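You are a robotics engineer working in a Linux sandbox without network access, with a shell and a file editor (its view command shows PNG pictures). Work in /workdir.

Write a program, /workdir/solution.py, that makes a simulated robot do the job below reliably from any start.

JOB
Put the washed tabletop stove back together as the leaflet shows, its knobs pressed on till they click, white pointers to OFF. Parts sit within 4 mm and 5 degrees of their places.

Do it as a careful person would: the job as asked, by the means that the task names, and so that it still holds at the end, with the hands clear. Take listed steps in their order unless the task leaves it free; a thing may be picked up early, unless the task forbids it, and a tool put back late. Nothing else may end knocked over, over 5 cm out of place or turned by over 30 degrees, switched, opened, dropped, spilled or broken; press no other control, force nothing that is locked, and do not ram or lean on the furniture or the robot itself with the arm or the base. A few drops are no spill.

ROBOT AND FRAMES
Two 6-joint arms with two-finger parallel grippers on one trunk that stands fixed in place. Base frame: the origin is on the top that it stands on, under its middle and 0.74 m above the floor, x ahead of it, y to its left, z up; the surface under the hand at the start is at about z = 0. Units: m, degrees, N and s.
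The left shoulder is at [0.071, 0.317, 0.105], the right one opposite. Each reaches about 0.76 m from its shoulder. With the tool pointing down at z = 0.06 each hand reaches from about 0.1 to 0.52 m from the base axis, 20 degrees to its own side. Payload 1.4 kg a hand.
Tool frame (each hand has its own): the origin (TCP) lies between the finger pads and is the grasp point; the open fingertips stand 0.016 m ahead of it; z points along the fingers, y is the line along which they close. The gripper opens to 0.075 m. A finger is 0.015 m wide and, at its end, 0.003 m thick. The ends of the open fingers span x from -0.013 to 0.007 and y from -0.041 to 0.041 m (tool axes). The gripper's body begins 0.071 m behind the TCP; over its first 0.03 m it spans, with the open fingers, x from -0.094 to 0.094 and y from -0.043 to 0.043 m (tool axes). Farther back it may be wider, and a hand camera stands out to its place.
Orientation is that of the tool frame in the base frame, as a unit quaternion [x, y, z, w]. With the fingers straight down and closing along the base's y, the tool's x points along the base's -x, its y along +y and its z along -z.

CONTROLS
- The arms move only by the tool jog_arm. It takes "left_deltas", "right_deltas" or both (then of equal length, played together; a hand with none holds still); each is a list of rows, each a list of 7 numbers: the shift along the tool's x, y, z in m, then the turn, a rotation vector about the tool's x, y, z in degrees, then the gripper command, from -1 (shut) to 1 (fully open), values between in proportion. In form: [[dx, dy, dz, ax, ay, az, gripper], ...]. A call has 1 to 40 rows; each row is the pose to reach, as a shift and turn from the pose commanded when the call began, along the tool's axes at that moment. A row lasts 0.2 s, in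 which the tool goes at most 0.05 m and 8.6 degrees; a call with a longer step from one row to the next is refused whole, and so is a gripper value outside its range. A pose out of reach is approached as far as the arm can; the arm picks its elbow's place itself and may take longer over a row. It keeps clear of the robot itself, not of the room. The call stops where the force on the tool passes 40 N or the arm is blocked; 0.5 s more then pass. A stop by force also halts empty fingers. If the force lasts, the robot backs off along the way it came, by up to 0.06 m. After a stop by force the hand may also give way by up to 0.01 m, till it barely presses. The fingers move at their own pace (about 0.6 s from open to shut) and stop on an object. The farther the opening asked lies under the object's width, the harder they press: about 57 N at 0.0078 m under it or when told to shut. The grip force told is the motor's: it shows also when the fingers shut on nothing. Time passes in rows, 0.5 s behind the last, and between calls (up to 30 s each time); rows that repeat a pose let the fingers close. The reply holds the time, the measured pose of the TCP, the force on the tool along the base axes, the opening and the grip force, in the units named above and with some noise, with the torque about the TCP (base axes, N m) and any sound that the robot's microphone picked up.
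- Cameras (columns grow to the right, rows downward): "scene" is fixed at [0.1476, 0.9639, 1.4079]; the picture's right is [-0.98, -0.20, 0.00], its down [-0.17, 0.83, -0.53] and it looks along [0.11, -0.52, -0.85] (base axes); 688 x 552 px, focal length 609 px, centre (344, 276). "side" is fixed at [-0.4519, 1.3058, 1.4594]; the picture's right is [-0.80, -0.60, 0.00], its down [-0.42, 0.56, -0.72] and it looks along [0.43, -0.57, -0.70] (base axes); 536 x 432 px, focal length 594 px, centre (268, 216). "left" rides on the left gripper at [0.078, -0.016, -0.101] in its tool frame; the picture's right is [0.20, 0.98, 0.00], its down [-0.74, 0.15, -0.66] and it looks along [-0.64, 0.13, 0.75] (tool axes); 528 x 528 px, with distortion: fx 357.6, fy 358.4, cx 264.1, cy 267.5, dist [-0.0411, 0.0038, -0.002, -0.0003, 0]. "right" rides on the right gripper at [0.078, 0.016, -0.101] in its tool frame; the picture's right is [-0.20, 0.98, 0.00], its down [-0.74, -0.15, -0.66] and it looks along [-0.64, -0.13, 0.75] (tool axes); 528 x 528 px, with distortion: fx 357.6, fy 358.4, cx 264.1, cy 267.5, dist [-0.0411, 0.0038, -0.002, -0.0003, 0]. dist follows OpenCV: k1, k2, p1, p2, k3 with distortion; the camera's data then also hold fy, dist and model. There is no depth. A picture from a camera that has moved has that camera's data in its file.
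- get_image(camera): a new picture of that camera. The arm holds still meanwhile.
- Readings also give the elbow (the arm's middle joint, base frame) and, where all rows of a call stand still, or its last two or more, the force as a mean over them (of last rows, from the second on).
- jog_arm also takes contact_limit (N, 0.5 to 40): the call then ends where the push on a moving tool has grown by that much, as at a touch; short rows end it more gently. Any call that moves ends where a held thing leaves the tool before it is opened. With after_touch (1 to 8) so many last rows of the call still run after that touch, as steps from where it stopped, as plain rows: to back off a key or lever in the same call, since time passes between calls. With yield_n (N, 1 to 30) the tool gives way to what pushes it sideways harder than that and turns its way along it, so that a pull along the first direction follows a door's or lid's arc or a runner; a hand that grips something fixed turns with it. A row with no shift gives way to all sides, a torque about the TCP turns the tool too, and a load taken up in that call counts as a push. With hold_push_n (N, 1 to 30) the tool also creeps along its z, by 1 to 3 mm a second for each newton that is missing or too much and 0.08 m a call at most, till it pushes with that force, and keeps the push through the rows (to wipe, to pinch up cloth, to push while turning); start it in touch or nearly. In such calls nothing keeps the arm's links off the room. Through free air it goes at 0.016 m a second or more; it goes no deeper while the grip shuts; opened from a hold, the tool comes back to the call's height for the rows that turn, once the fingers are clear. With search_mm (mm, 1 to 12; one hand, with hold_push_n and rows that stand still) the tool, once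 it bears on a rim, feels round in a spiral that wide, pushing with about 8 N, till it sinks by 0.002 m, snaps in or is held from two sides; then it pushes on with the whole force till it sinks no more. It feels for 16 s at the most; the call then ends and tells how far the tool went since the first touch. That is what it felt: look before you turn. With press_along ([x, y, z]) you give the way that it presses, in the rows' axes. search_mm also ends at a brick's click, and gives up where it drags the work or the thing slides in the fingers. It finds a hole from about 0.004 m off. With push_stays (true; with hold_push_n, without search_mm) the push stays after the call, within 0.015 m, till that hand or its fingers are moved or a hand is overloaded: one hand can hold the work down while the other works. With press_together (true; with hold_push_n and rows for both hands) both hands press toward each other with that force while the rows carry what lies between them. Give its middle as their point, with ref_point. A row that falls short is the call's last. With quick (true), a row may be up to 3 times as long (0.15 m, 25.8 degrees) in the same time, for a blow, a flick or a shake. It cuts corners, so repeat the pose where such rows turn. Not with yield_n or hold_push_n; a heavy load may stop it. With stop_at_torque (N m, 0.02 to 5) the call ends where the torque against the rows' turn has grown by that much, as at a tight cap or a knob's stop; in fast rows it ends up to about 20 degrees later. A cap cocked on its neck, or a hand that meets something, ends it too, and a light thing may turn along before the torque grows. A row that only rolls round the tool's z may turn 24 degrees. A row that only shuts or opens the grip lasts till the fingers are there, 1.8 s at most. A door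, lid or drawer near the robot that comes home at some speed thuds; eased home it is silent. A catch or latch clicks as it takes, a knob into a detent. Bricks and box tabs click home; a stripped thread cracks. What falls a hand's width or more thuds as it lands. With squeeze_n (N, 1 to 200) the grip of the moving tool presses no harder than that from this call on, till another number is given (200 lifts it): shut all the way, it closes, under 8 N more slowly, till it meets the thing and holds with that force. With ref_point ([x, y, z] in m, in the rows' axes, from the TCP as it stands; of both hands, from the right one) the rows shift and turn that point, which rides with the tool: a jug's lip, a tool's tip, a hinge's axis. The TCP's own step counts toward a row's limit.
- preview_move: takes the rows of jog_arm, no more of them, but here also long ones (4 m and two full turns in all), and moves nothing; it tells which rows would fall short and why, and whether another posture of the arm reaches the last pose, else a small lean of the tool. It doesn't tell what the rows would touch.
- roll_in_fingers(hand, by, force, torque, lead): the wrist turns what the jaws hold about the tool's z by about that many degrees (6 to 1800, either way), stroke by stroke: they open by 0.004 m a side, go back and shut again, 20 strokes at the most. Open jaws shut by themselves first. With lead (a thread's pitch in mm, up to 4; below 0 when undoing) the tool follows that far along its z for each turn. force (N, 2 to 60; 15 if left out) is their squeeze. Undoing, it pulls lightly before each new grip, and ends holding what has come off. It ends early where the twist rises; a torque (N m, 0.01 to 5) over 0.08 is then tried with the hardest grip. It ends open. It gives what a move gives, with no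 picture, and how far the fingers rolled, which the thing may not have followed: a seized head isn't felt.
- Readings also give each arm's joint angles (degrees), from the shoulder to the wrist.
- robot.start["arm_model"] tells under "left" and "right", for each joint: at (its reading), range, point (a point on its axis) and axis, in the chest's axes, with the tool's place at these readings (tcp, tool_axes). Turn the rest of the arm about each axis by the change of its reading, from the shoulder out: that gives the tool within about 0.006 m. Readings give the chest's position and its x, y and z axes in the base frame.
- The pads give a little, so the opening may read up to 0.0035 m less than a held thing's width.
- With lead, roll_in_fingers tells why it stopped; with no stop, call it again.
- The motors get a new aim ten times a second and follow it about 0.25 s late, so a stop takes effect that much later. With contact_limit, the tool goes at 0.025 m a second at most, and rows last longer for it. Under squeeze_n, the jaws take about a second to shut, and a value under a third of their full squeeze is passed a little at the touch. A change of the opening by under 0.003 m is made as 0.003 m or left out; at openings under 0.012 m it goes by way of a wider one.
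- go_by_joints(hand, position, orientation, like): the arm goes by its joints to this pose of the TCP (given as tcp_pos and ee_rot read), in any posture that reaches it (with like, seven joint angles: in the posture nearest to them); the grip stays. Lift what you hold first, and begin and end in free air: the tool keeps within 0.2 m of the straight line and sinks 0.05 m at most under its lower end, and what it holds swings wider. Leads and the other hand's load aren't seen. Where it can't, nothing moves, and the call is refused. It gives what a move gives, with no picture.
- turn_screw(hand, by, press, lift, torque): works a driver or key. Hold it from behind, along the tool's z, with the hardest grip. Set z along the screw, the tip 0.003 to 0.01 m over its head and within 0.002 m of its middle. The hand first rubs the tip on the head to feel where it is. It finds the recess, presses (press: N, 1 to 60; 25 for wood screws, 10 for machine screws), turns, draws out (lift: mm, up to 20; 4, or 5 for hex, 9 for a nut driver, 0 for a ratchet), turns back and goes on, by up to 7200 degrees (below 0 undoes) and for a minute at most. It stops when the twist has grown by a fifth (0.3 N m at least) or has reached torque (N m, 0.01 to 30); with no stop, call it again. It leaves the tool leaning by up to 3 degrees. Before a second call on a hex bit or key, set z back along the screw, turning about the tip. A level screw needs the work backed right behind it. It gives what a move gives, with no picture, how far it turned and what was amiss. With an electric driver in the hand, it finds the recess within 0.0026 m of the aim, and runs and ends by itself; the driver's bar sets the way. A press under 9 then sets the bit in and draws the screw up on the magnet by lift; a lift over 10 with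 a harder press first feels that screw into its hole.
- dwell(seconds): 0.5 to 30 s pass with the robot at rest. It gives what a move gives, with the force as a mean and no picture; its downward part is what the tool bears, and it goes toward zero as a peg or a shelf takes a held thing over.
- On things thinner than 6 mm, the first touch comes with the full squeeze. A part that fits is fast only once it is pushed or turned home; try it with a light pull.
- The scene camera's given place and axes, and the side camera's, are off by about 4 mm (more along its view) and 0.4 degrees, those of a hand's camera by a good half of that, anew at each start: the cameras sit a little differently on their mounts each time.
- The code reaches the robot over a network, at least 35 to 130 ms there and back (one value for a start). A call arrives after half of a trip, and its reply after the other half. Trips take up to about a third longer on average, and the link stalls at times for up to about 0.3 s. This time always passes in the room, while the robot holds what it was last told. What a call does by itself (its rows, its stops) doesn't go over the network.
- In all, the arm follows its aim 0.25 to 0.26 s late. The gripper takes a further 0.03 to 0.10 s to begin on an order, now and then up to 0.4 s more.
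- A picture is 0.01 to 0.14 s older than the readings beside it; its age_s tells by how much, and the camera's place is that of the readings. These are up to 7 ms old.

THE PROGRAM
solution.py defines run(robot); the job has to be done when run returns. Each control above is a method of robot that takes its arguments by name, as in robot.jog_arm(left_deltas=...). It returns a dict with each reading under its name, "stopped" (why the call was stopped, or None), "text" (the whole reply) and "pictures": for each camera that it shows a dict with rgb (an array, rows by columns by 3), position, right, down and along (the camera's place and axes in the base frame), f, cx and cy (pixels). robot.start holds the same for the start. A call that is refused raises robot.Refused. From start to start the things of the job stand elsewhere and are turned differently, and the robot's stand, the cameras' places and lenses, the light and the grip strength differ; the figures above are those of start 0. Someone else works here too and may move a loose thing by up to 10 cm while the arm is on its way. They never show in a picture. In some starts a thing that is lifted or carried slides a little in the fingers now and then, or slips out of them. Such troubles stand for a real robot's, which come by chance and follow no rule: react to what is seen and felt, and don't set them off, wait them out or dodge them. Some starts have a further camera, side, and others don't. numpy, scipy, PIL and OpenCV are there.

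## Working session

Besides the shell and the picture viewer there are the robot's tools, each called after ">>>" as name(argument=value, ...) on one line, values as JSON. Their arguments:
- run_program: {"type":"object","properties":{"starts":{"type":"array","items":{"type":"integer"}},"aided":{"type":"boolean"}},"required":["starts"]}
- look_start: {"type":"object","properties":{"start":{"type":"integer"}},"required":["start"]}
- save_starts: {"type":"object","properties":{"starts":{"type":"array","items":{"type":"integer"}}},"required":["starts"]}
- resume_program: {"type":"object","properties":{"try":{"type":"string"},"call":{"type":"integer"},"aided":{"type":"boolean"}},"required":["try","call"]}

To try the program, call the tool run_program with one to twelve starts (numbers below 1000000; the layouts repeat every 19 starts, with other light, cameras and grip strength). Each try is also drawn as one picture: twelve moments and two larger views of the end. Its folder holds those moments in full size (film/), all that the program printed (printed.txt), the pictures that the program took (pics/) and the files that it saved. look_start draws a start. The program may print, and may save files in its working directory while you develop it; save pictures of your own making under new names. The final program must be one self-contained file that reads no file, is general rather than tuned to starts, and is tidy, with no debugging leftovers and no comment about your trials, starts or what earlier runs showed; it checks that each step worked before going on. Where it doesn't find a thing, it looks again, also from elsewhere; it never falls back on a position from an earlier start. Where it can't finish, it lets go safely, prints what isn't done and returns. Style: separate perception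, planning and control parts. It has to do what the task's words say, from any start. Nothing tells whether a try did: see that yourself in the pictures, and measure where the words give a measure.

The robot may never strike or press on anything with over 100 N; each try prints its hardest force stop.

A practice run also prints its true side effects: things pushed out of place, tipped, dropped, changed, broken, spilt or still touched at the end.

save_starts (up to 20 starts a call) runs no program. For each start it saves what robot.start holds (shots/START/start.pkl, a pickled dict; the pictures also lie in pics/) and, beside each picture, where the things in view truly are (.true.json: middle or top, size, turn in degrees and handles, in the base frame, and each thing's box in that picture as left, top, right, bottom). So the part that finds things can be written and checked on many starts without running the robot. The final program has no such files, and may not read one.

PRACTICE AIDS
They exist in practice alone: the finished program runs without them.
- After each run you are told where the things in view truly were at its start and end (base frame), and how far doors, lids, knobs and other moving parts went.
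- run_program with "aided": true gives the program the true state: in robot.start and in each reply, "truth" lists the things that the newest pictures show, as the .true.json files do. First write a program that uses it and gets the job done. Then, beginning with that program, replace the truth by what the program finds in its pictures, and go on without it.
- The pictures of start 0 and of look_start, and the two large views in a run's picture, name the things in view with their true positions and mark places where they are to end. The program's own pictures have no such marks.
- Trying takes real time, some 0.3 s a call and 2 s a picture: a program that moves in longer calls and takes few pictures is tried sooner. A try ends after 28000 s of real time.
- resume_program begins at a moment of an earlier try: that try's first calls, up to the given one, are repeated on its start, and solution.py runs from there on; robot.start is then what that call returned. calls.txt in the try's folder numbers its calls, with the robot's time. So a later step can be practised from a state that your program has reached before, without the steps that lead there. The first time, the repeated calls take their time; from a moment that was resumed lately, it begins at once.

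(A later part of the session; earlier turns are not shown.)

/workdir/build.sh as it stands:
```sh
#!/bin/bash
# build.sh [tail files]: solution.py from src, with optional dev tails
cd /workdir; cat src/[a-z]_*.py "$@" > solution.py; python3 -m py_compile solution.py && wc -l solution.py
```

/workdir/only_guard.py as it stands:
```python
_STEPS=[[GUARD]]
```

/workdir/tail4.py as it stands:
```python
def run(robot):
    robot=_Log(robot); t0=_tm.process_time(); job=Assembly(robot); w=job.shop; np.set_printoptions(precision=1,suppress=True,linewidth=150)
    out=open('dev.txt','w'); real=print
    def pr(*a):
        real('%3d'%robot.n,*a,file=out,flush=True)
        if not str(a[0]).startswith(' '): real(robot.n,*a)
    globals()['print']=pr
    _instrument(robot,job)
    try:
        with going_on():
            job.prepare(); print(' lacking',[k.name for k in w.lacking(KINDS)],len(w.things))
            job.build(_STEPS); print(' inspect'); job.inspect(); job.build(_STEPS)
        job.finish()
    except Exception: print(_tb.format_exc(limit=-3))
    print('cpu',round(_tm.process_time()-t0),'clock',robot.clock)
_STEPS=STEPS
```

```bash
cd /workdir; cat src/g_control.py src/h_task.py
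```

```text
# ======================================================================
# Control
# ======================================================================
class Setback(Exception):
    """A step didn't work; the caller may look again and repeat it."""


@contextlib.contextmanager
def going_on():
    """Tell of a setback, and go on behind the block."""
    try:
        yield
    except Setback as setback:
        print("Setback:", setback)


def read_pose(reply, name):
    return pose(Rotation.from_quat(reply[name + "_ee_rot"]).as_matrix(), reply[name + "_tcp_pos"])


def posture_of(reply, name):
    side = SIDE[name]
    j = np.array(reply[name + "_joint angles"]) * DEG
    rough = np.array([-side * j[0], j[1], j[3], j[4], -side * (j[5] - np.pi / 2), -side * j[6]])
    fine = inverse(side, read_pose(reply, name))
    return fine if abs(fine - rough).max() < 0.4 * DEG else rough


class Arm:
    """One arm's readings and commands, in the joint angles that its motors read."""
    LAG = np.array([0.25, 0.55, 0.5, 0.55, 0.4, 0.35]) * DEG     # how far friction keeps a joint behind
    RUN_IN = 1.2 * DEG                                            # how far it must go to lag that steadily

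    def __init__(self, robot, name):
        self.robot, self.name, self.side = robot, name, SIDE[name]
        self.clicked = False
        self.read(robot.start)
        self.aim = forward(self.side, self.q)
        self.aim_known = False
        self.opening = FULL_OPENING
        self.bias, self.sway = np.zeros(6), np.zeros((2, 6))

    def read(self, reply):
        self.reply = reply
        self.q = posture_of(reply, self.name)
        self.width = reply[self.name + "_gripper_width"]
        self.clicked |= any(sound in str(reply.get("heard")) for sound in ("snap", "click"))

    def play(self, poses, **options):
        """Send poses as rows of one call; returns why it was cut short, or None."""
        steps = to_vector(inv(self.aim) @ np.asarray(poses)) * ([1] * 3 + [1 / DEG] * 3)
        rows = np.c_[steps, np.full(len(steps), 2 * self.opening / FULL_OPENING - 1)]
        try:
            self.read(self.robot.jog_arm(**{self.name + "_deltas": rows.tolist()}, **options))
        except self.robot.Refused as refusal:
            raise Setback("a move was refused: %s" % refusal) from refusal
        self.aim = poses[-1]
        trouble = self.reply["stopped"] or ("out of reach" if "out of reach" in self.reply["text"] else None)
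        if trouble or "hold_push_n" in options:
            self.aim, self.aim_known = forward(self.side, self.q), False
        return trouble

    def run(self, postures, **options):
        """Go through postures, a row each, with rows added where a step would be too long."""
        poses = [self.aim]
        for target in forward(self.side, np.clip(postures, JOINT_LOW - DEG, JOINT_HIGH + DEG)):
            origin, step = poses[-1], to_vector(inv(poses[-1]) @ target)
            count = int(max(norm(step[:3]) / 0.046, norm(step[3:]) / (8 * DEG))) + 1
            poses += [origin @ from_vector(step * (k + 1) / count) for k in range(count)]
        for k in range(1, len(poses), 40):
            stopped = self.play(poses[k:k + 40], **options)
            if stopped:
                return stopped
        return None

    def travel(self, path, speed=1.0):
        """Follow a path of postures, starting and ending gently."""
        places = forward(self.side, path)
        steps = to_vector(inv(places[:-1]) @ places[1:])
        length = np.r_[0, np.cumsum(np.maximum.reduce([
            norm(steps[:, :3]) / 0.04, norm(steps[:, 3:]) / (7 * DEG),
            abs(np.diff(path, axis=0)).max(1) / (8 * DEG)]) + 1e-6)]
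        count = int(length[-1] / speed) + 4
        pace = np.minimum(np.minimum(np.arange(1, count + 1), np.arange(count, 0, -1)), 4)
        marks = np.cumsum(pace) / pace.sum() * length[-1]
        rows = np.stack([np.interp(marks, length, column) for column in path.T], 1)
        self.must(self.run(np.vstack([rows, rows[-1:]])))

    def rehearse(self, path, gate, tolerance):
        """Rows that follow a path exactly from its row number gate on, in spite of friction and sag.

        The arm runs up to the gate until it arrives within the tolerance, and ends at the first row.
        """
        way = np.where(path[-1] >= path[gate], 1, -1)
        fade = np.clip(1 - np.arange(len(path)) / (gate - 1), 0, 1)[:, None]
        lacking = np.maximum(self.RUN_IN - (path[gate - 1] - path[0]) * way, 0)
        rows = path + way * (self.LAG - lacking * fade)
        rows = np.vstack([rows[0] - 2 * way * self.LAG, rows])
        self.bias = np.zeros(6)
        for attempt in range(4):
            self.must(self.run(np.vstack([rows[:1], rows[:gate + 2], rows[gate + 1]]) + self.bias))
            miss = to_vector(inv(forward(self.side, path[gate])) @ forward(self.side, self.q))
            back = rows[gate::-2] + self.bias
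            self.bias += (path[gate] - self.q) * (1 if attempt == 0 else 0.7)
            self.must(self.run(np.vstack([back, rows[0] + self.bias])))
            if norm(miss[:3]) + 0.03 * norm(miss[3:]) < tolerance:
                break
        return rows + self.bias

    def follow(self, path):
        """Go along a short path, each joint led by its lag."""
        lead = np.sign(np.gradient(path, axis=0)) * self.LAG
        self.must(self.run((path + lead + self.bias)[np.r_[:len(path), -1]]))

    def weave(self, path, free=0):
        """Go to and fro through postures.

        The first free ones touch nothing, and teach how to hit each side; else the last lesson holds.
        """
        before, command = self.q, np.nan_to_num(inverse(self.side, self.aim) - self.q) + self.q
        if free:
            self.sway = np.array([command - self.q] * 2)
        for k, q in enumerate(path):
            rows = np.linspace(command, q + np.sign(q - before) * self.LAG + self.sway[k % 2], 5)[1:]
            self.must(self.run(rows))
            if k < free:
                self.sway[k % 2 if k else slice(None)] += 0.7 * (q - self.q)
            before, command = q, rows[-1]

    def press(self, down, force):
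        """Push straight along a direction in the tool frame."""
        self.play([self.aim] * 12, hold_push_n=force, press_along=list(down))
        print("   press", self.reply["stopped"], self.reply.get("heard"))

    def feel_round(self, down, reach):
        """Push gently along a direction in the tool frame, circling until the load sinks in."""
        self.play([self.aim] * 6, hold_push_n=6, search_mm=reach / MM, press_along=list(down))
        print("   feel", self.reply["stopped"], self.reply.get("heard"))

    def must(self, trouble):
        if trouble:
            raise Setback("the %s arm was held up: %s" % (self.name, trouble))

    def grip(self, opening):
        self.opening = float(np.clip(opening, 0, FULL_OPENING))
        self.play([self.aim] * 4)

    def open_wide(self):
        if self.opening < FULL_OPENING:
            self.grip(FULL_OPENING)

    def holds(self, width, slack=0.004):
        """Whether the shut fingers have something of about this width between them."""
        return self.opening == 0 and self.width > 0.0008 and abs(self.width - width) < slack

    def rezero(self):
        """In free air, make the commanded pose known again after a stop or a push."""
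        here = forward(self.side, self.q)
        try:
            self.read(self.robot.go_by_joints(
                hand=self.name, position=here[:3, 3].tolist(),
                orientation=Rotation.from_matrix(here[:3, :3]).as_quat().tolist(),
                like=list(self.reply[self.name + "_joint angles"])))
        except self.robot.Refused:
            return
        self.aim, self.aim_known = here, True


# ======================================================================
# Task
# ======================================================================
class Workshop:
    """The robot together with what it knows of the table: moving about, and looking."""
    DRIFT = 0.0012      # how far a calibrated camera may be from where it is believed to be

    def __init__(self, robot):
        self.robot = robot
        self.arms = {name: Arm(robot, name) for name in SIDE}
        self.samples = robot.start["pictures"]
        self.mounts = {name: inv(read_pose(robot.start, name)) @ camera_pose(self.samples[name]) for name in SIDE}
        self.calibration = self.uncalibrated(self.samples["scene"])
        self.things = []
        self.parked = set()
        self.unseen = {}
        self.tried = []

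    def uncalibrated(self, picture):
        """A calibration that knows only roughly where a fixed camera's picture has the stove."""
        return Calibration(self.mounts, guess_stove(View(picture, Lens(picture), camera_pose(picture))))

    @property
    def stove(self):
        return self.calibration.stove

    @property
    def floor(self):
        """The height that hands keep above, for the sake of parts that haven't been found."""
        return 0.095 if self.lacking([GUARD]) else 0.06

    def model(self, arm):
        return self.calibration.arms[arm.name]

    def tool(self, arm):
        return self.model(arm).tool(arm.q)

    def other(self, arm):
        return self.arms["left" if arm.name == "right" else "right"]

    def lens(self, arm):
        return Lens(self.samples[arm.name], self.model(arm).mount, arm.width)

    def bodies(self, without=None):
        return fixtures(self.stove) + fittings(self.stove) + self.covers(without)

    def covers(self, without=None):
        return [(thing.kind.shape, thing.frame) for thing in self.things if thing is not without]

    def space(self, arm, without=None, alone=False):
        """The room that an arm has; if it is to be alone, with the other arm taken as parked."""
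        other = self.other(arm)
        q = parking(self.space(other)) if alone and other.name not in self.parked else other.q
        return Space(self.model(arm), self.bodies(without), arm_points(other.side, q), self.floor, self.tried)

    def nearest_arm(self, point):
        return min(self.arms.values(), key=lambda arm: norm(point - arm_base(arm.side)))

    def on_stove(self, point):
        return (abs(apply(inv(self.stove), point))[:2] < [PLATE_DEPTH / 2 + 0.005, PLATE_WIDTH / 2 + 0.005]).all()

    def beneath(self, frame):
        """Where a part would lie if it fell straight down."""
        return upright(frame, PLATE_HEIGHT if self.on_stove(frame[:3, 3]) else TABLE_LEVEL)

    # ------------------------------------------------------------------ moving
    def park(self, arm):
        if arm.name not in self.parked:
            self.drive(arm, parking(self.space(arm)))
            self.parked.add(arm.name)

    def park_both(self):
        for arm in sorted(self.arms.values(), key=lambda arm: abs(self.tool(arm)[1, 3])):
            self.park(arm)

    def move(self, arm, goal, load=None, without=None):
        """Take an arm through free air to a posture, the other arm out of its way first."""
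        self.park(self.other(arm))
        self.drive(arm, goal, load, without)

    def drive(self, arm, goal, load=None, without=None):
        self.parked.discard(arm.name)
        if not arm.aim_known:
            arm.rezero()
        path = self.space(arm, without).route(arm.q, goal, arm.width, load)
        if path is None:
            raise Setback("no way was found for the %s arm" % arm.name)
        arm.travel(path, 1.0 if load is None else 0.6)

    def postures(self, arm, tools):
        path, room = self.model(arm).joints(tools)
        if room.min() < -DEG:
            raise Setback("a move is out of the %s arm's reach" % arm.name)
        return path

    def line(self, arm, tool, heights):
        """Postures with the tool at these heights above a pose."""
        return self.postures(arm, pose(pos=np.outer(heights, UP)) @ tool)

    def lift(self, arm, height):
        """Raise the hand straight up by a height, or as far as the arm can."""
        path, room = self.model(arm).joints(pose(pos=np.outer(np.linspace(0, height, 8)[1:], UP)) @ self.tool(arm))
        path = path[np.minimum.accumulate(room) > -DEG]
        if len(path):
            arm.follow(np.vstack([arm.q, path]))

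    # ------------------------------------------------------------------ looking
    def picture(self, arm, doubt=None, fewest=np.inf):
        """A view from the hand's camera.

        With a doubt, its pose is set right by the stove in it; if that shows at least the fewest
        words, the calibration learns from it.
        """
        picture = self.robot.get_image(camera=arm.name)["pictures"][arm.name]
        read_camera = camera_pose(picture)
        view = View(picture, self.lens(arm), self.model(arm).camera(arm.q, read_camera))
        if doubt:
            if arm.width > FULL_OPENING - 0.0005:
                self.calibration.add_fingertips(arm.name, view)
            seen, information, words = sight_stove(view, self.stove, doubt, self.covers())
            stove_in_camera = inv(view.frame) @ seen
            if words >= fewest:
                self.calibration.add(arm.name, arm.q, read_camera, stove_in_camera, information)
            view.frame = self.stove @ inv(stove_in_camera)
        return view

    def calibrate(self, arm, count=8):
        """Look at the stove's lettering from postures as unlike each other as can be."""
        used = []
        for _ in range(2 * count):
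            sightings = len(self.calibration.sightings[arm.name])
            if sightings >= count:
                break
            model, words = self.model(arm), apply(self.stove, [place for _, place in LETTERING])
            targets = apply(self.stove, [[STEM_X + 0.02, k * BURNER_PITCH / 2, 0] for k in range(-2, 3)])
            q = np.vstack([viewpoints(model, target, [0.2, 0.25, 0.3]) for target in targets])
            seen = coverage(model, self.lens(arm), q, words, 25, 0.4).sum(1)
            weights = [1, 1, 1, 1, 1, 0.4]
            novelty = np.min([norm((q - old) * weights) for old in used], 0) if used else 0.2 * seen
            posture = first_clear(self.space(arm, alone=True), q,
                                  np.where(seen >= 5, -novelty - 0.03 * seen, np.inf), arm.width)
            if posture is None:
                break
            used.append(posture)
            self.move(arm, posture)
            self.picture(arm, 0.02 if sightings < 2 else 0.008 if sightings < 5 else 0.005, 5 if sightings < 2 else 4)
        if len(self.calibration.sightings[arm.name]) < 3:
            raise Setback("the %s hand's camera doesn't find the stove" % arm.name)

    def look_at(self, arm, target, distance=0.18, earlier=(), alone=True):
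        """A steep view of a point from about a distance, and from elsewhere than the earlier views.

        If the arm isn't to be alone, the other one stays where it is.
        """
        model = self.model(arm)
        aimed, others = viewpoints(model, target, [0.18, 0.21, 0.24, 0.28, 0.33]), overviews(model)
        q = np.vstack([aimed, others[coverage(model, self.lens(arm), others, target[None], 40, 0.6)[:, 0]]])
        eyes = (model.tool(q) @ model.mount)[:, :3, 3]
        costs = (4 * abs(norm(target - eyes) - distance) + abs(np.arccos(unit(eyes - target)[:, 2]) - 0.45)
                 + 0.2 * abs(q[:, 5]) + (np.arange(len(q)) >= len(aimed))
                 + sum(np.clip(1 - norm(eyes - view.eye) / 0.1, 0, 1) for view in earlier))
        posture = first_clear(self.space(arm, alone=alone), q, costs, FULL_OPENING, 0.015)
        if posture is None:
            raise Setback("the %s arm can't get a look at a place" % arm.name)
        arm.open_wide()
        (self.move if alone else self.drive)(arm, posture)
        return self.picture(arm, self.DRIFT if target[2] > PLATE_HEIGHT and self.on_stove(target) else None, 4)

    def table_points(self, arm):
        """Places beside the stove that the arm can reach."""
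        x, y = (grid.ravel() for grid in np.meshgrid(np.arange(-0.27, 0.31, 0.03), np.arange(0.25, 0.68, 0.03)))
        points = np.c_[x + self.stove[0, 3], y * arm.side + self.stove[1, 3], 0 * x + BOARD_HEIGHT]
        reach = norm((points - arm_base(arm.side))[:, :2])
        return points[(reach > 0.07) & (reach < 0.69)]

    def sweep(self, arm, most):
        """Views over the table on an arm's side, of those places first that have been shown least."""
        points, q = self.table_points(arm), overviews(self.model(arm))
        worth = self.unseen.get(arm.name, np.ones(1))
        worth = self.unseen[arm.name] = np.resize(worth, len(points)) / worth.max()
        shown = coverage(self.model(arm), self.lens(arm), q, points, 35, 0.45)
        for _ in range(most):
            gain = shown @ worth
            posture = first_clear(self.space(arm, alone=True), q, np.where(gain > 0, -gain, np.inf), arm.width)
            if posture is None or (worth > 0.1).mean() < 0.03:
                return
            chosen = norm(q - posture).argmin()
            worth[shown[chosen]] *= 0.15
            shown[chosen] = False
            self.move(arm, posture)
            yield self.picture(arm)

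    # ------------------------------------------------------------------ keeping track of the parts
    def lacking(self, kinds):
        return [kind for kind in kinds if sum(thing.kind is kind for thing in self.things) < len(kind.seats)]

    def has_room(self, thing):
        """Whether a part could really be there, clear of stove, leaflet, walls and robot."""
        least = 0.4 * min(thing.kind.radius, 0.02)
        return all(shape.distance(apply(inv(frame), [thing.middle]))[0] > (0 if shape is CASING else least)
                   for shape, frame in fixtures(self.stove))

    def is_gone(self, view, thing):
        covers, ray = self.bodies(thing), thing.middle - view.eye
        if norm(ray) > 0.33 or -unit(ray)[2] < 0.6 or share_in_view(view, thing.kind, thing.frame, covers) < 0.85:
            return False
        again = track(view, thing.kind, thing.frame, [0.005] * 3 + [0.05] * 3, covers, 8)
        return again.score < 0.5 or not has_hue(view, thing.kind, again.frame)

    def take_stock(self, view):
        """Bring the list of the parts that lie beside the stove up to date with a view."""
        screens = [(CASING, self.stove)] + [(thing.kind.shape, thing.frame) for thing in self.things
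                                            if thing.kind is GUARD or self.on_stove(thing.middle)]
        found = [thing for thing in find_parts(view, TABLE_LEVEL, screens) if self.has_room(thing)]
        for old in list(self.things):
            lying = old.kind is not GUARD and not self.on_stove(old.middle)
            if lying and not any(overlap(old, new) for new in found) and self.is_gone(view, old):
                self.things.remove(old)
        for new in found:
            rivals = [old for old in self.things if old.seat is None and overlap(old, new)]
            if all(old.doubtful or merit(new) > merit(old) - 0.08 for old in rivals):
                self.things = [old for old in self.things if old not in rivals] + [new]

    def spot(self, view, kind, last=None):
        """Look in a view for an unlisted part of a kind, lying anyhow; last is where it may have fallen."""
        others = [thing for thing in self.things if not thing.doubtful]
        covers = fixtures(self.stove) + fittings(self.stove) + [(other.kind.shape, other.frame) for other in others]
        starts = [] if last is None else [last]
        for level in (TABLE_LEVEL, PLATE_HEIGHT + 0.008):
            places = np.vstack([seeds(view, kind.family, level, covers[:2]), rim_seeds(view, kind, level)])
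            starts += [shift(*place) for place in places if self.on_stove(place) == (level > PLATE_HEIGHT)
                       and (last is None or norm(place - last[:3, 3]) < 0.14)]
        fits = [fit_fallen(view, kind, start, covers) for start in starts]
        fits = [thing for thing in fits if well_seen(view, thing, covers) and self.has_room(thing)
                and not any(mistakable(view, thing, other) for other in others)]
        if fits:
            self.things.append(max(fits, key=lambda thing: thing.score))

    def survey(self, kinds, views_per_arm, closely=False):
        """Look over the table on both sides until parts of all the kinds are known."""
        for arm in sorted(self.arms.values(), key=lambda arm: arm.name in self.parked):
            views = []
            for view in self.sweep(arm, views_per_arm):
                self.take_stock(view)
                views.append(view)
                for kind in self.lacking(kinds) if closely else ():
                    self.spot(view, kind)
                if not self.lacking(kinds):
                    return
            guard = find_guard(views, BOARD_HEIGHT) if self.lacking([GUARD]) else None
            if guard is not None:
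                self.things.append(Thing(GUARD, guard))
            if not self.lacking(kinds):
                return

    def search(self, kind):
        """Look for a missing part: round the stove, then on it, then round it more closely."""
        self.survey([kind], 6)
        if kind is GUARD:
            return
        for y in BURNERS.values():
            if self.lacking([kind]):
                target = apply(self.stove, [0, y * BURNER_PITCH, 0.01])
                self.spot(self.look_at(self.nearest_arm(target), target, 0.26), kind)
        if self.lacking([kind]):
            self.survey([kind], 6, closely=True)

    def locate(self, thing, arm):
        """Look closely where a part is believed to be, and round there; returns it as found, or None."""
        if thing.kind is GUARD:
            return self.locate_guard(thing, arm)
        thing.doubtful, views, found = True, [], []
        kin = [other for other in self.things if other.kind is thing.kind and other is not thing]
        for distance in (0.16 + 1.1 * thing.kind.radius, 0.3):
            views.append(self.look_at(arm, thing.middle, distance, views))
            for examine in (self.take_stock, functools.partial(self.spot, kind=thing.kind, last=thing.frame)):
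                if not found:
                    examine(views[-1])
                    found = [new for new in self.things if new.kind is thing.kind and new is not thing
                             and not any(norm(new.middle - other.middle) < new.kind.radius for other in kin)]
            if found:
                break
        if thing in self.things:
            self.things.remove(thing)
        return min(found, key=lambda new: norm(new.middle - thing.middle), default=None)

    def locate_guard(self, thing, arm):
        views = [self.look_at(arm, apply(thing.frame, [0, y, GUARD.height])) for y in (-0.2, 0.2)]
        seen = track_guard(views, thing.frame, [0.004, 0.005, 0.002, 0.005, 0.03, 0.02], self.bodies(thing), 0.08)
        print("   guard", seen.frame[:3, 3] * 1e3, seen.score)
        self.things.remove(thing)
        if seen.score < 0.45:
            return None
        self.things.append(seen)
        return seen

    def rests(self, thing, views):
        """Whether a part rests at its pose. The given views are tried first, and new ones are added to them."""
        kind, bodies, tries = thing.kind, self.bodies(thing), []
        if kind is GUARD:
            return self.guard_rests(thing)
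        waiting = [view for view in views if norm(view.eye - thing.middle) < 0.3 and view.shows(thing.middle, 0)]
        for _ in range(len(waiting) + 2):
            if not waiting:
                waiting = [self.look_at(self.nearest_arm(thing.middle), thing.middle, 0.16 + kind.radius, tries)]
                views += waiting
            tries.append(waiting.pop())
            seen = track(tries[-1], kind, thing.frame, [0.003] * 3 + [0.1] * 3, bodies, 8)
            print("   rests", round(seen.score, 2), show(inv(thing.frame) @ seen.frame))
            if rests_at(seen, thing.frame):
                return True
        return False

    def guard_rests(self, thing):
        """Whether the guard stands at its pose; if it doesn't, it is listed where it is seen."""
        views = []
        for _ in range(2):
            views = [self.look_at(arm, apply(self.stove, CLIP_VIEW * [1, arm.side, 1]), earlier=views)
                     for arm in sorted(self.arms.values(), key=lambda arm: arm.name in self.parked)]
            seen = guard_at_rest(views, thing.frame, self.bodies(thing))
            print("   rests", round(seen.score, 2), show(inv(thing.frame) @ seen.frame))
            if rests_at(seen, thing.frame):
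                return True
        thing.frame = seen.frame
        return False
```

```bash
cd /workdir; cat src/i_job.py
```

```text
@dataclasses.dataclass
class Load:
    """A part in a hand."""
    thing: Thing
    hold: np.ndarray        # its pose in the tool frame
    width: float
    origin: np.ndarray      # where it was taken from


class Handler:
    """Picks parts up and sets them down with one arm, checking each move by sight and feel."""

    def __init__(self, shop, arm):
        self.shop, self.arm = shop, arm

    def rise(self, kind):
        self.shop.lift(self.arm, hover_height(kind))

    def let_go(self, kind, width):
        self.arm.grip(open_for(width))
        self.rise(kind)

    def hover_over(self, thing, plan):
        """Go over a part and fit the planned grip to a picture from there; returns how far that moved it."""
        shop, arm, kind = self.shop, self.arm, thing.kind
        arm.open_wide()
        shop.move(arm, shop.postures(arm, shift(z=hover_height(kind)) @ plan.tool))
        spread = [0.005, 0.001, 0.003, 0.003, 0.03, 0.02] if kind is GUARD else [0.005] * 3 + [0.04] * 3
        seen = track(shop.picture(arm), kind, thing.frame, spread, shop.bodies(thing), 12)
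        print("   under", round(seen.score, 2), show(inv(thing.frame) @ seen.frame))
        if seen.score < 0.45:
            thing.doubtful = True
            raise Setback("the %s isn't under the hand" % kind.name)
        frame, moved = settled(seen, thing.frame), norm(seen.middle - thing.middle)
        plan.tool, thing.frame = frame @ inv(thing.frame) @ plan.tool, frame
        return moved

    def pick(self, thing, plan):
        shop, arm, kind = self.shop, self.arm, thing.kind
        tip = apply(inv(thing.frame) @ plan.tool, finger_points(plan.width, 1))[:, 2].min()
        heights, gate = descent(hover_height(kind), kind.height - tip + 0.005, 0)
        arm.grip(open_for(plan.width))
        rows = arm.rehearse(shop.line(arm, plan.tool, heights), gate, 0.0015)
        thing.doubtful = True
        trouble = arm.run(np.vstack([rows, rows[-1]]))
        short = (inv(plan.tool) @ shop.tool(arm))[:3, 3]
        print("   reach", short * 1e3)
        if trouble or norm(short) > 0.006:
            self.rise(kind)
            raise Setback("the fingers didn't get down to the %s" % kind.name)
        arm.grip(0)
        print("   width", arm.width)
        if not arm.holds(plan.width):
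            self.let_go(kind, plan.width)
            raise Setback("the fingers missed the %s" % kind.name)
        hold = centred(inv(shop.tool(arm)) @ thing.frame, plan.hold)
        return Load(thing, hold, plan.width, thing.frame)

    def feel_hold(self, load):
        if not self.arm.holds(load.width):
            raise Setback("the %s has slipped" % load.thing.kind.name)

    def see_hold(self, load):
        """Take a picture, and measure in it how the part lies in the fingers."""
        self.feel_hold(load)
        view, tool, thing = self.shop.picture(self.arm), self.shop.tool(self.arm), load.thing
        seen = track_held(view, thing.kind, tool, load.hold)
        print("   hold", round(seen.score, 2), show(inv(tool @ load.hold) @ seen.frame))
        if seen.score < 0.4:
            raise Setback("the %s can't be made out in the hand" % thing.kind.name)
        thing.frame, load.hold = seen.frame, inv(tool) @ seen.frame
        return view

    def carry(self, load, targets, costs=0.0):
        """Take the load over that one of the targets which suits the hand best, and return it."""
        shop, arm, kind = self.shop, self.arm, load.thing.kind
        costs = costs + tool_costs(shop.space(arm, load.thing, alone=True), targets @ inv(load.hold),
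                                   open_for(load.width), hover_height(kind), 0, caution=0)
        if not np.isfinite(costs.min()):
            raise Setback("the %s can't be set down as it is held" % kind.name)
        target = targets[costs.argmin()]
        hover = shop.postures(arm, shift(z=hover_height(kind)) @ target @ inv(load.hold))
        shop.move(arm, hover, apply(load.hold, outline(kind)), load.thing)
        return target

    def lower(self, load, target, lead):
        """Bring the load straight down until it rests."""
        heights, gate = descent(hover_height(load.thing.kind), lead + 0.005, -0.003)
        rows = self.arm.rehearse(self.shop.line(self.arm, target @ inv(load.hold), heights), gate, 0.0006)
        self.arm.must(self.arm.run(np.vstack([rows, rows[-1]])))

    def height_over(self, load, target):
        print("   down", show(inv(target) @ self.shop.tool(self.arm) @ load.hold))
        return (self.shop.tool(self.arm) @ load.hold - target)[2, 3]

    def put(self, load, place, guided):
        """Bring the load to a seat, over what guides it there, or to a free place; returns its pose at rest."""
        return self.insert(load, place) if guided else self.set_down(load, place)

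    def set_down(self, load, place, look=True):
        target = self.carry(load, *tipped(load.thing.kind, place, load.hold))
        if look:
            self.see_hold(load)
        self.lower(load, target, 0.002)
        self.let_go(load.thing.kind, load.width)
        return place

    def insert(self, load, seat):
        """Bring the load home on a seat and let go; returns the seat as the hand's camera has it."""
        kind, views = load.thing.kind, []
        for attempt in range(8 if kind is GUARD else 4):
            target = self.carry(load, alike(kind, seat))
            view = self.see_hold(load)
            if kind is GUARD:
                load.hold, target = load.hold @ inv(target) @ seat, seat
                home = self.thread(load, seat, attempt, views)
            else:
                target = self.sighted(view, kind, target)
                home = self.slip_on(load, target, attempt)
            if home:
                self.let_go(kind, load.width)
                return target
            self.rise(kind)
        raise Setback("the %s doesn't go home" % kind.name)

    def sighted(self, view, kind, seat):
        """A seat's pose as a view has the stove, and what the part goes onto there."""
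        shop = self.shop
        drifted = sight_stove(view, shop.stove, shop.DRIFT, shop.covers())[0] @ inv(shop.stove) @ seat
        seen = sight_seat(view, kind, drifted, shop.bodies()) if kind.guide else None
        print("   seat", (drifted - seat)[:3, 3] * 1e3, None if seen is None else (seen - seat)[:3, 3] * 1e3)
        return drifted if seen is None else seen

    def slip_on(self, load, target, attempt):
        """Lower a round part over its guide, feeling for it if it catches; knobs are pressed till they click."""
        arm, kind = self.arm, load.thing.kind
        arm.clicked = False
        self.lower(load, target, kind.lead)
        down = -self.shop.tool(arm)[2, :3]
        if self.height_over(load, target) > kind.lead / 2:
            arm.feel_round(down, 0.003 + 0.001 * attempt)
        if self.height_over(load, target) > kind.lead / 2:
            return False
        for force in (22, 30) if kind is KNOB else ():
            if not arm.clicked:
                arm.press(down, force)
        return arm.clicked or kind is not KNOB

    def thread(self, load, seat, attempt, views):
        """Work the guard into its clips one end after the other, with the other hand watching the first end.

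        Later attempts are watched from elsewhere than the views, and aim the second end a little aside.
        """
        shop, arm, helper = self.shop, self.arm, self.shop.other(self.arm)
        first, aside = helper.side, 1.5 * (attempt // 2) * (-1) ** attempt
        views[:] = [shop.look_at(helper, apply(shop.stove, CLIP_VIEW * [1, first, 1]), earlier=views, alone=False)]
        if not self.watch(load, 0.05):
            return False
        arm.weave(shop.postures(arm, guard_poses(seat, first, FIRST_END_IN) @ inv(load.hold)), 10)
        if not self.watch(load):
            return False
        print("   ends", guard_ends(seat, first, load.thing.frame).ravel() * 1e3)
        across, _, height = guard_ends(seat, first, load.thing.frame)[0]
        if abs(across) > 0.005 or height > 0.021:
            return False
        arm.weave(shop.postures(arm, guard_poses(seat, first, SECOND_END_IN + [0, aside, 0, 0, 0]) @ inv(load.hold)))
        if not self.watch(load):
            return False
        across, _, height = guard_ends(seat, first, load.thing.frame).T
        print("   ends", guard_ends(seat, first, load.thing.frame).ravel() * 1e3)
        return abs(across).max() < 0.005 and height.max() < 0.014

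    def watch(self, load, slide=0.0):
        """Measure with both hands' cameras where the held guard is; False if they can't make it out."""
        shop, arm, thing = self.shop, self.arm, load.thing
        self.feel_hold(load)
        thing.frame = shop.tool(arm) @ load.hold
        views = [shop.picture(looker, shop.DRIFT) for looker in shop.arms.values()]
        seen = track_guard(views, thing.frame, [0.003, 0.005, 0.004, 0.05, 0.02, 0.015], shop.bodies(thing), slide)
        print("   both", round(seen.score, 2), show(inv(thing.frame) @ seen.frame))
        if seen.score < 0.42:
            return False
        thing.frame, load.hold = seen.frame, inv(shop.tool(arm)) @ seen.frame
        return True

    def unload(self, load, stops):
        """After a setback, get the hand empty: a part that is still held goes to a stop or back."""
        arm, thing = self.arm, load.thing
        ways = [functools.partial(self.put, load, *stop) for stop in stops[:1]]
        ways += [functools.partial(self.set_down, load, load.origin, look) for look in (True, False)]
        for way in ways + [functools.partial(self.touch_down, load)]:
            if arm.holds(load.width, 0.02):
                with going_on():
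                    self.rise(thing.kind)
                    thing.frame = way()
                    return
        thing.frame = self.shop.beneath(self.shop.tool(arm) @ load.hold)
        self.let_go(thing.kind, load.width)

    def touch_down(self, load):
        """Lower the load where it is until it meets something, and let go."""
        shop, arm = self.shop, self.arm
        frame = shop.tool(arm) @ load.hold
        drop = apply(frame, outline(load.thing.kind))[:, 2].min() - shop.beneath(frame)[2, 3]
        arm.run(shop.line(arm, shop.tool(arm), np.linspace(0, -drop, 12)), contact_limit=10)
        frame = shop.tool(arm) @ load.hold
        self.let_go(load.thing.kind, load.width)
        return frame


class Assembly:
    """Puts the parts on the stove, step by step as the leaflet shows."""
    PATIENCE = 12   # transfers that may be begun for one seat

    def __init__(self, robot):
        self.shop = Workshop(robot)
        self.hands = {name: Handler(self.shop, arm) for name, arm in self.shop.arms.items()}
        self.spots, self.holders = [], []

    def prepare(self):
        """Find the stove and calibrate the arms on it, then look for the parts."""
        shop = self.shop
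        for camera in 2 * [name for name in shop.samples if name not in SIDE]:
            with going_on():
                shop.park_both()
                for arm in shop.arms.values():
                    shop.calibrate(arm)
                break
            with going_on():
                shop.park_both()
            shop.calibration = shop.uncalibrated(shop.robot.get_image(camera=camera)["pictures"][camera])
        else:
            raise Setback("the stove wasn't found")
        with going_on():
            shop.survey(KINDS, 8)
        self.spots = board_spots(shop.things)
        self.holders = [dataclasses.replace(thing) for thing in self.loose(GUARD)]

    def build(self, steps=STEPS):
        for kinds in steps:
            for kind, seat in self.far_to_near(kinds):
                self.fill(kind, seat)

    def inspect(self):
        """Look over the parts that lie on top; one that isn't on its seat counts as loose again."""
        views = []
        for thing in sorted(self.shop.things, key=lambda thing: thing.middle[1]):
            if thing.seat is not None and thing.kind not in [BOWL] + RINGS and not self.shop.rests(thing, views):
                thing.seat, thing.doubtful = None, True

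    def finish(self):
        """Take the hands clear, and tell what is left undone."""
        for _ in range(2):
            with going_on():
                self.shop.park_both()
        missing = [kind.name for kind, _ in self.open_seats(KINDS)]
        print("Not put on: %s." % ", ".join(missing) if missing else "The stove is back together.")

    def open_seats(self, kinds):
        taken = [(thing.kind, thing.seat) for thing in self.shop.things]
        return [(kind, k) for kind in kinds for k in range(len(kind.seats)) if (kind, k) not in taken]

    def loose(self, kind):
        return [thing for thing in self.shop.things if thing.kind is kind and thing.seat is None]

    def far_to_near(self, kinds):
        """The open seats, farthest from where the parts lie first, so that the nearer ones can serve as stops."""
        supply = np.mean([thing.middle for kind in kinds for thing in self.loose(kind)] or [np.zeros(3)], 0)
        return sorted(self.open_seats(kinds), key=lambda seat: -norm(
            (self.shop.stove @ seat[0].seats[seat[1]])[:3, 3] - supply))

    def stops(self, thing, seat):
        """Where a part may be set down on its way, and whether it goes over a guide there."""
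        shop, kind = self.shop, thing.kind
        if kind is GUARD:
            return []
        if kind.is_wide:
            places = [shop.stove @ kind.seats[k] for _, k in self.open_seats([kind]) if k != seat]
        else:
            places = [shop.stove @ pose(rot_z(yaw * DEG), (-0.066, y * BURNER_PITCH, 0))
                      for y in (-0.5, 0.5) for yaw in range(0, 360, 45 if kind is KNOB else 360)]
        others = [other for other in shop.things if other.seat is None and other is not thing]
        stops = [(place, kind.is_wide) for place in places
                 if not any(overlap(other, Thing(kind, place)) for other in others)]
        spots = free_spots(self.spots, kind, others + self.holders + [thing])
        return stops + [(place, False) for place in spots]

    def plan(self, thing, seat, arms=tuple(SIDE)):
        spaces = {name: self.shop.space(arm, thing, alone=True) for name, arm in self.shop.arms.items()}
        return plan_transfer(spaces, thing, self.shop.stove @ thing.kind.seats[seat], self.stops(thing, seat), arms)

    def fill(self, kind, seat):
        """Get a part onto a seat, looking again and starting over after each setback."""
        for _ in range(self.PATIENCE):
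            with going_on():
                self.transfer(kind, seat)
            if (kind, seat) not in self.open_seats([kind]):
                return
        raise Setback("no %s could be put on" % kind.name)

    def choose(self, kind, seat):
        """The part to move next and the hand for it; what lies on the stove or on other parts goes first."""
        shop = self.shop
        for thing in self.loose(kind):
            if thing.doubtful and thing in shop.things:
                shop.locate(thing, shop.nearest_arm(thing.middle))
        if shop.lacking([kind]):
            shop.search(kind)
        things = [thing for thing in self.loose(kind) if shop.on_stove(thing.middle)] or self.loose(kind)
        plans = [(plan.cost - 200 * thing.middle[2], plan.arm, thing)
                 for thing in things for plan in [self.plan(thing, seat)] if plan]
        if not plans:
            for thing in things:
                thing.doubtful = True
            raise Setback("no %s is within reach" % kind.name)
        _, name, thing = min(plans, key=lambda option: option[0])
        return thing, self.hands[name]

    def line_up(self, hand, thing, seat):
        """Hover over a part until a picture from there confirms the grip that is planned."""
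        for _ in range(4):
            plan = self.plan(thing, seat, [hand.arm.name])
            if plan is None:
                raise Setback("the %s can't be gripped" % thing.kind.name)
            self.shop.tried.append(plan.tool)
            if hand.hover_over(thing, plan) < 0.008:
                return plan
        raise Setback("the %s doesn't hold still in the pictures" % thing.kind.name)

    def transfer(self, kind, seat):
        """Move one part one leg of its way to a seat."""
        shop = self.shop
        thing, hand = self.choose(kind, seat)
        if not shop.on_stove(thing.middle):
            thing = shop.locate(thing, hand.arm)
        if thing is None:
            raise Setback("the %s isn't where it was" % kind.name)
        plan = self.line_up(hand, thing, seat)
        print(" >", kind.name, seat, plan.arm, "final" if plan.final else "stop", "cost %.1f" % plan.cost, "lean %.0f" % (np.arccos(min(1, -plan.tool[2, 2])) / DEG))
        load = hand.pick(thing, plan)
        shop.tried.pop()
        try:
            hand.rise(kind)
            hand.see_hold(load)
            thing.frame = hand.put(load, plan.target, plan.guided)
        except Setback as setback:
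            print("Setback:", setback)
            shop.tried.append(shop.tool(hand.arm))
            hand.unload(load, self.stops(thing, seat))
            return
        hand.arm.open_wide()
        if not shop.rests(thing, [] if kind is GUARD else [shop.picture(hand.arm)]):
            raise Setback("the %s doesn't rest as it should" % kind.name)
        thing.doubtful = False
        if plan.final:
            thing.frame, thing.seat = shop.stove @ kind.seats[seat], seat


def run(robot):
    job = Assembly(robot)
    with going_on():
        job.prepare()
        job.build()
        job.inspect()
        job.build()
    job.finish()
```

```bash
cd /workdir; export OMP_NUM_THREADS=1; ./build.sh dev.py tail4.py only_guard.py; cat g1.py; cat calls.py
```

```text
2524 solution.py
from lib import *
def gtruth(ts):
    g=[t for t in ts or [] if 'wind guard' in t['name']]; return g[0] if g else None
def trace(run,a,b):
    L,V=runviews(run); n=0; R={}; last=L[0][2]; runs={}
    for e in L:
        if e[0] not in('note','start','refused'):
            n+=1
            if 'left_tcp_pos' in e[2]: last=e[2]
            R[n]=(e[0],e[1],last)
        if e[0]=='note' and e[1]=='run': runs[e[2]['n']]=e[2]
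    arm=[r['arm'] for k,r in runs.items() if a<=k<=b and r['tag']=='weave'][0]; m=model_from([v for v in V if v.n<=b],arm); first=-SIDE[arm]
    ws=[v for v in V if v.tag in('watch','<listcomp>') and v.arm==arm]
    S=[v for v in V if v.n<=b][-1].note['stove']; seat=S@GUARD.seats[0]; St=true_stove(L[0][2]['truth'])
    hold=None
    for k in range(a,b+1):
        vs=[v for v in V if v.n==k]
        for v in vs:
            g=gtruth(v.truth)
            if g: print(k,v.tag,v.arm,'truth',(apply(inv(St@GUARD.seats[0]),np.array(g['centre']))-UP*0.0375)*1e3,'yaw',g['yaw']-yaw_of(St)/DEG,'tilt',g['tilt'])
        if k in runs and runs[k]['tag']=='weave':
            r=runs[k]
            nxt=[v for v in V if v.n>k][0]; prv=[v for v in V if v.n<k and v.arm==arm][-1]
            if hold is None or prv.n!=pn:
                pn=prv.n; G=[f for kk,f,s in prv.note['things'] if kk=='wind guard'][0]; hold=inv(m.tool(prv.q))@G
                if (m.tool(r['q'])@hold)[0,0]<0: hold=hold@pose(rot_z(np.pi))
            e=guard_ends(seat,first,m.tool(r['q'])@hold); c=guard_ends(seat,first,m.tool(r['last'])@hold)
            print(k,'got',(e.ravel()*1e3).round(1),'cmd',(c.ravel()*1e3).round(0),'dq',((r['last']-r['q'])/DEG).round(1),np.round(R[k][2][arm+'_ft_force']))
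    print('q',(r['q']/DEG).round())
if __name__=='__main__': trace(sys.argv[1],int(sys.argv[2]),int(sys.argv[3]))
from lib import *
def calls(run):
    L=readlog(run); n=0; R={}
    for e in L:
        if e[0] not in('note','start','refused'): n+=1; R[n]=e
    return L,R
if __name__=='__main__':
  L,R=calls(sys.argv[1])
  for k in range(int(sys.argv[2]),int(sys.argv[3])+1):
    name,kw,r=R[k]
    if name=='get_image': print(k,'img',kw); continue
    h='left' if 'left_deltas' in kw or kw.get('hand')=='left' else 'right'
    print(k,name,h,len(kw.get(h+'_deltas',[])),np.array(r[h+'_tcp_pos'])*1e3,(posture_of(r,h)/DEG).round(1),r[h+'_ft_force'],r[h+'_gripper_width'],r.get('heard'),(r['stopped'] or '')[:60])
```

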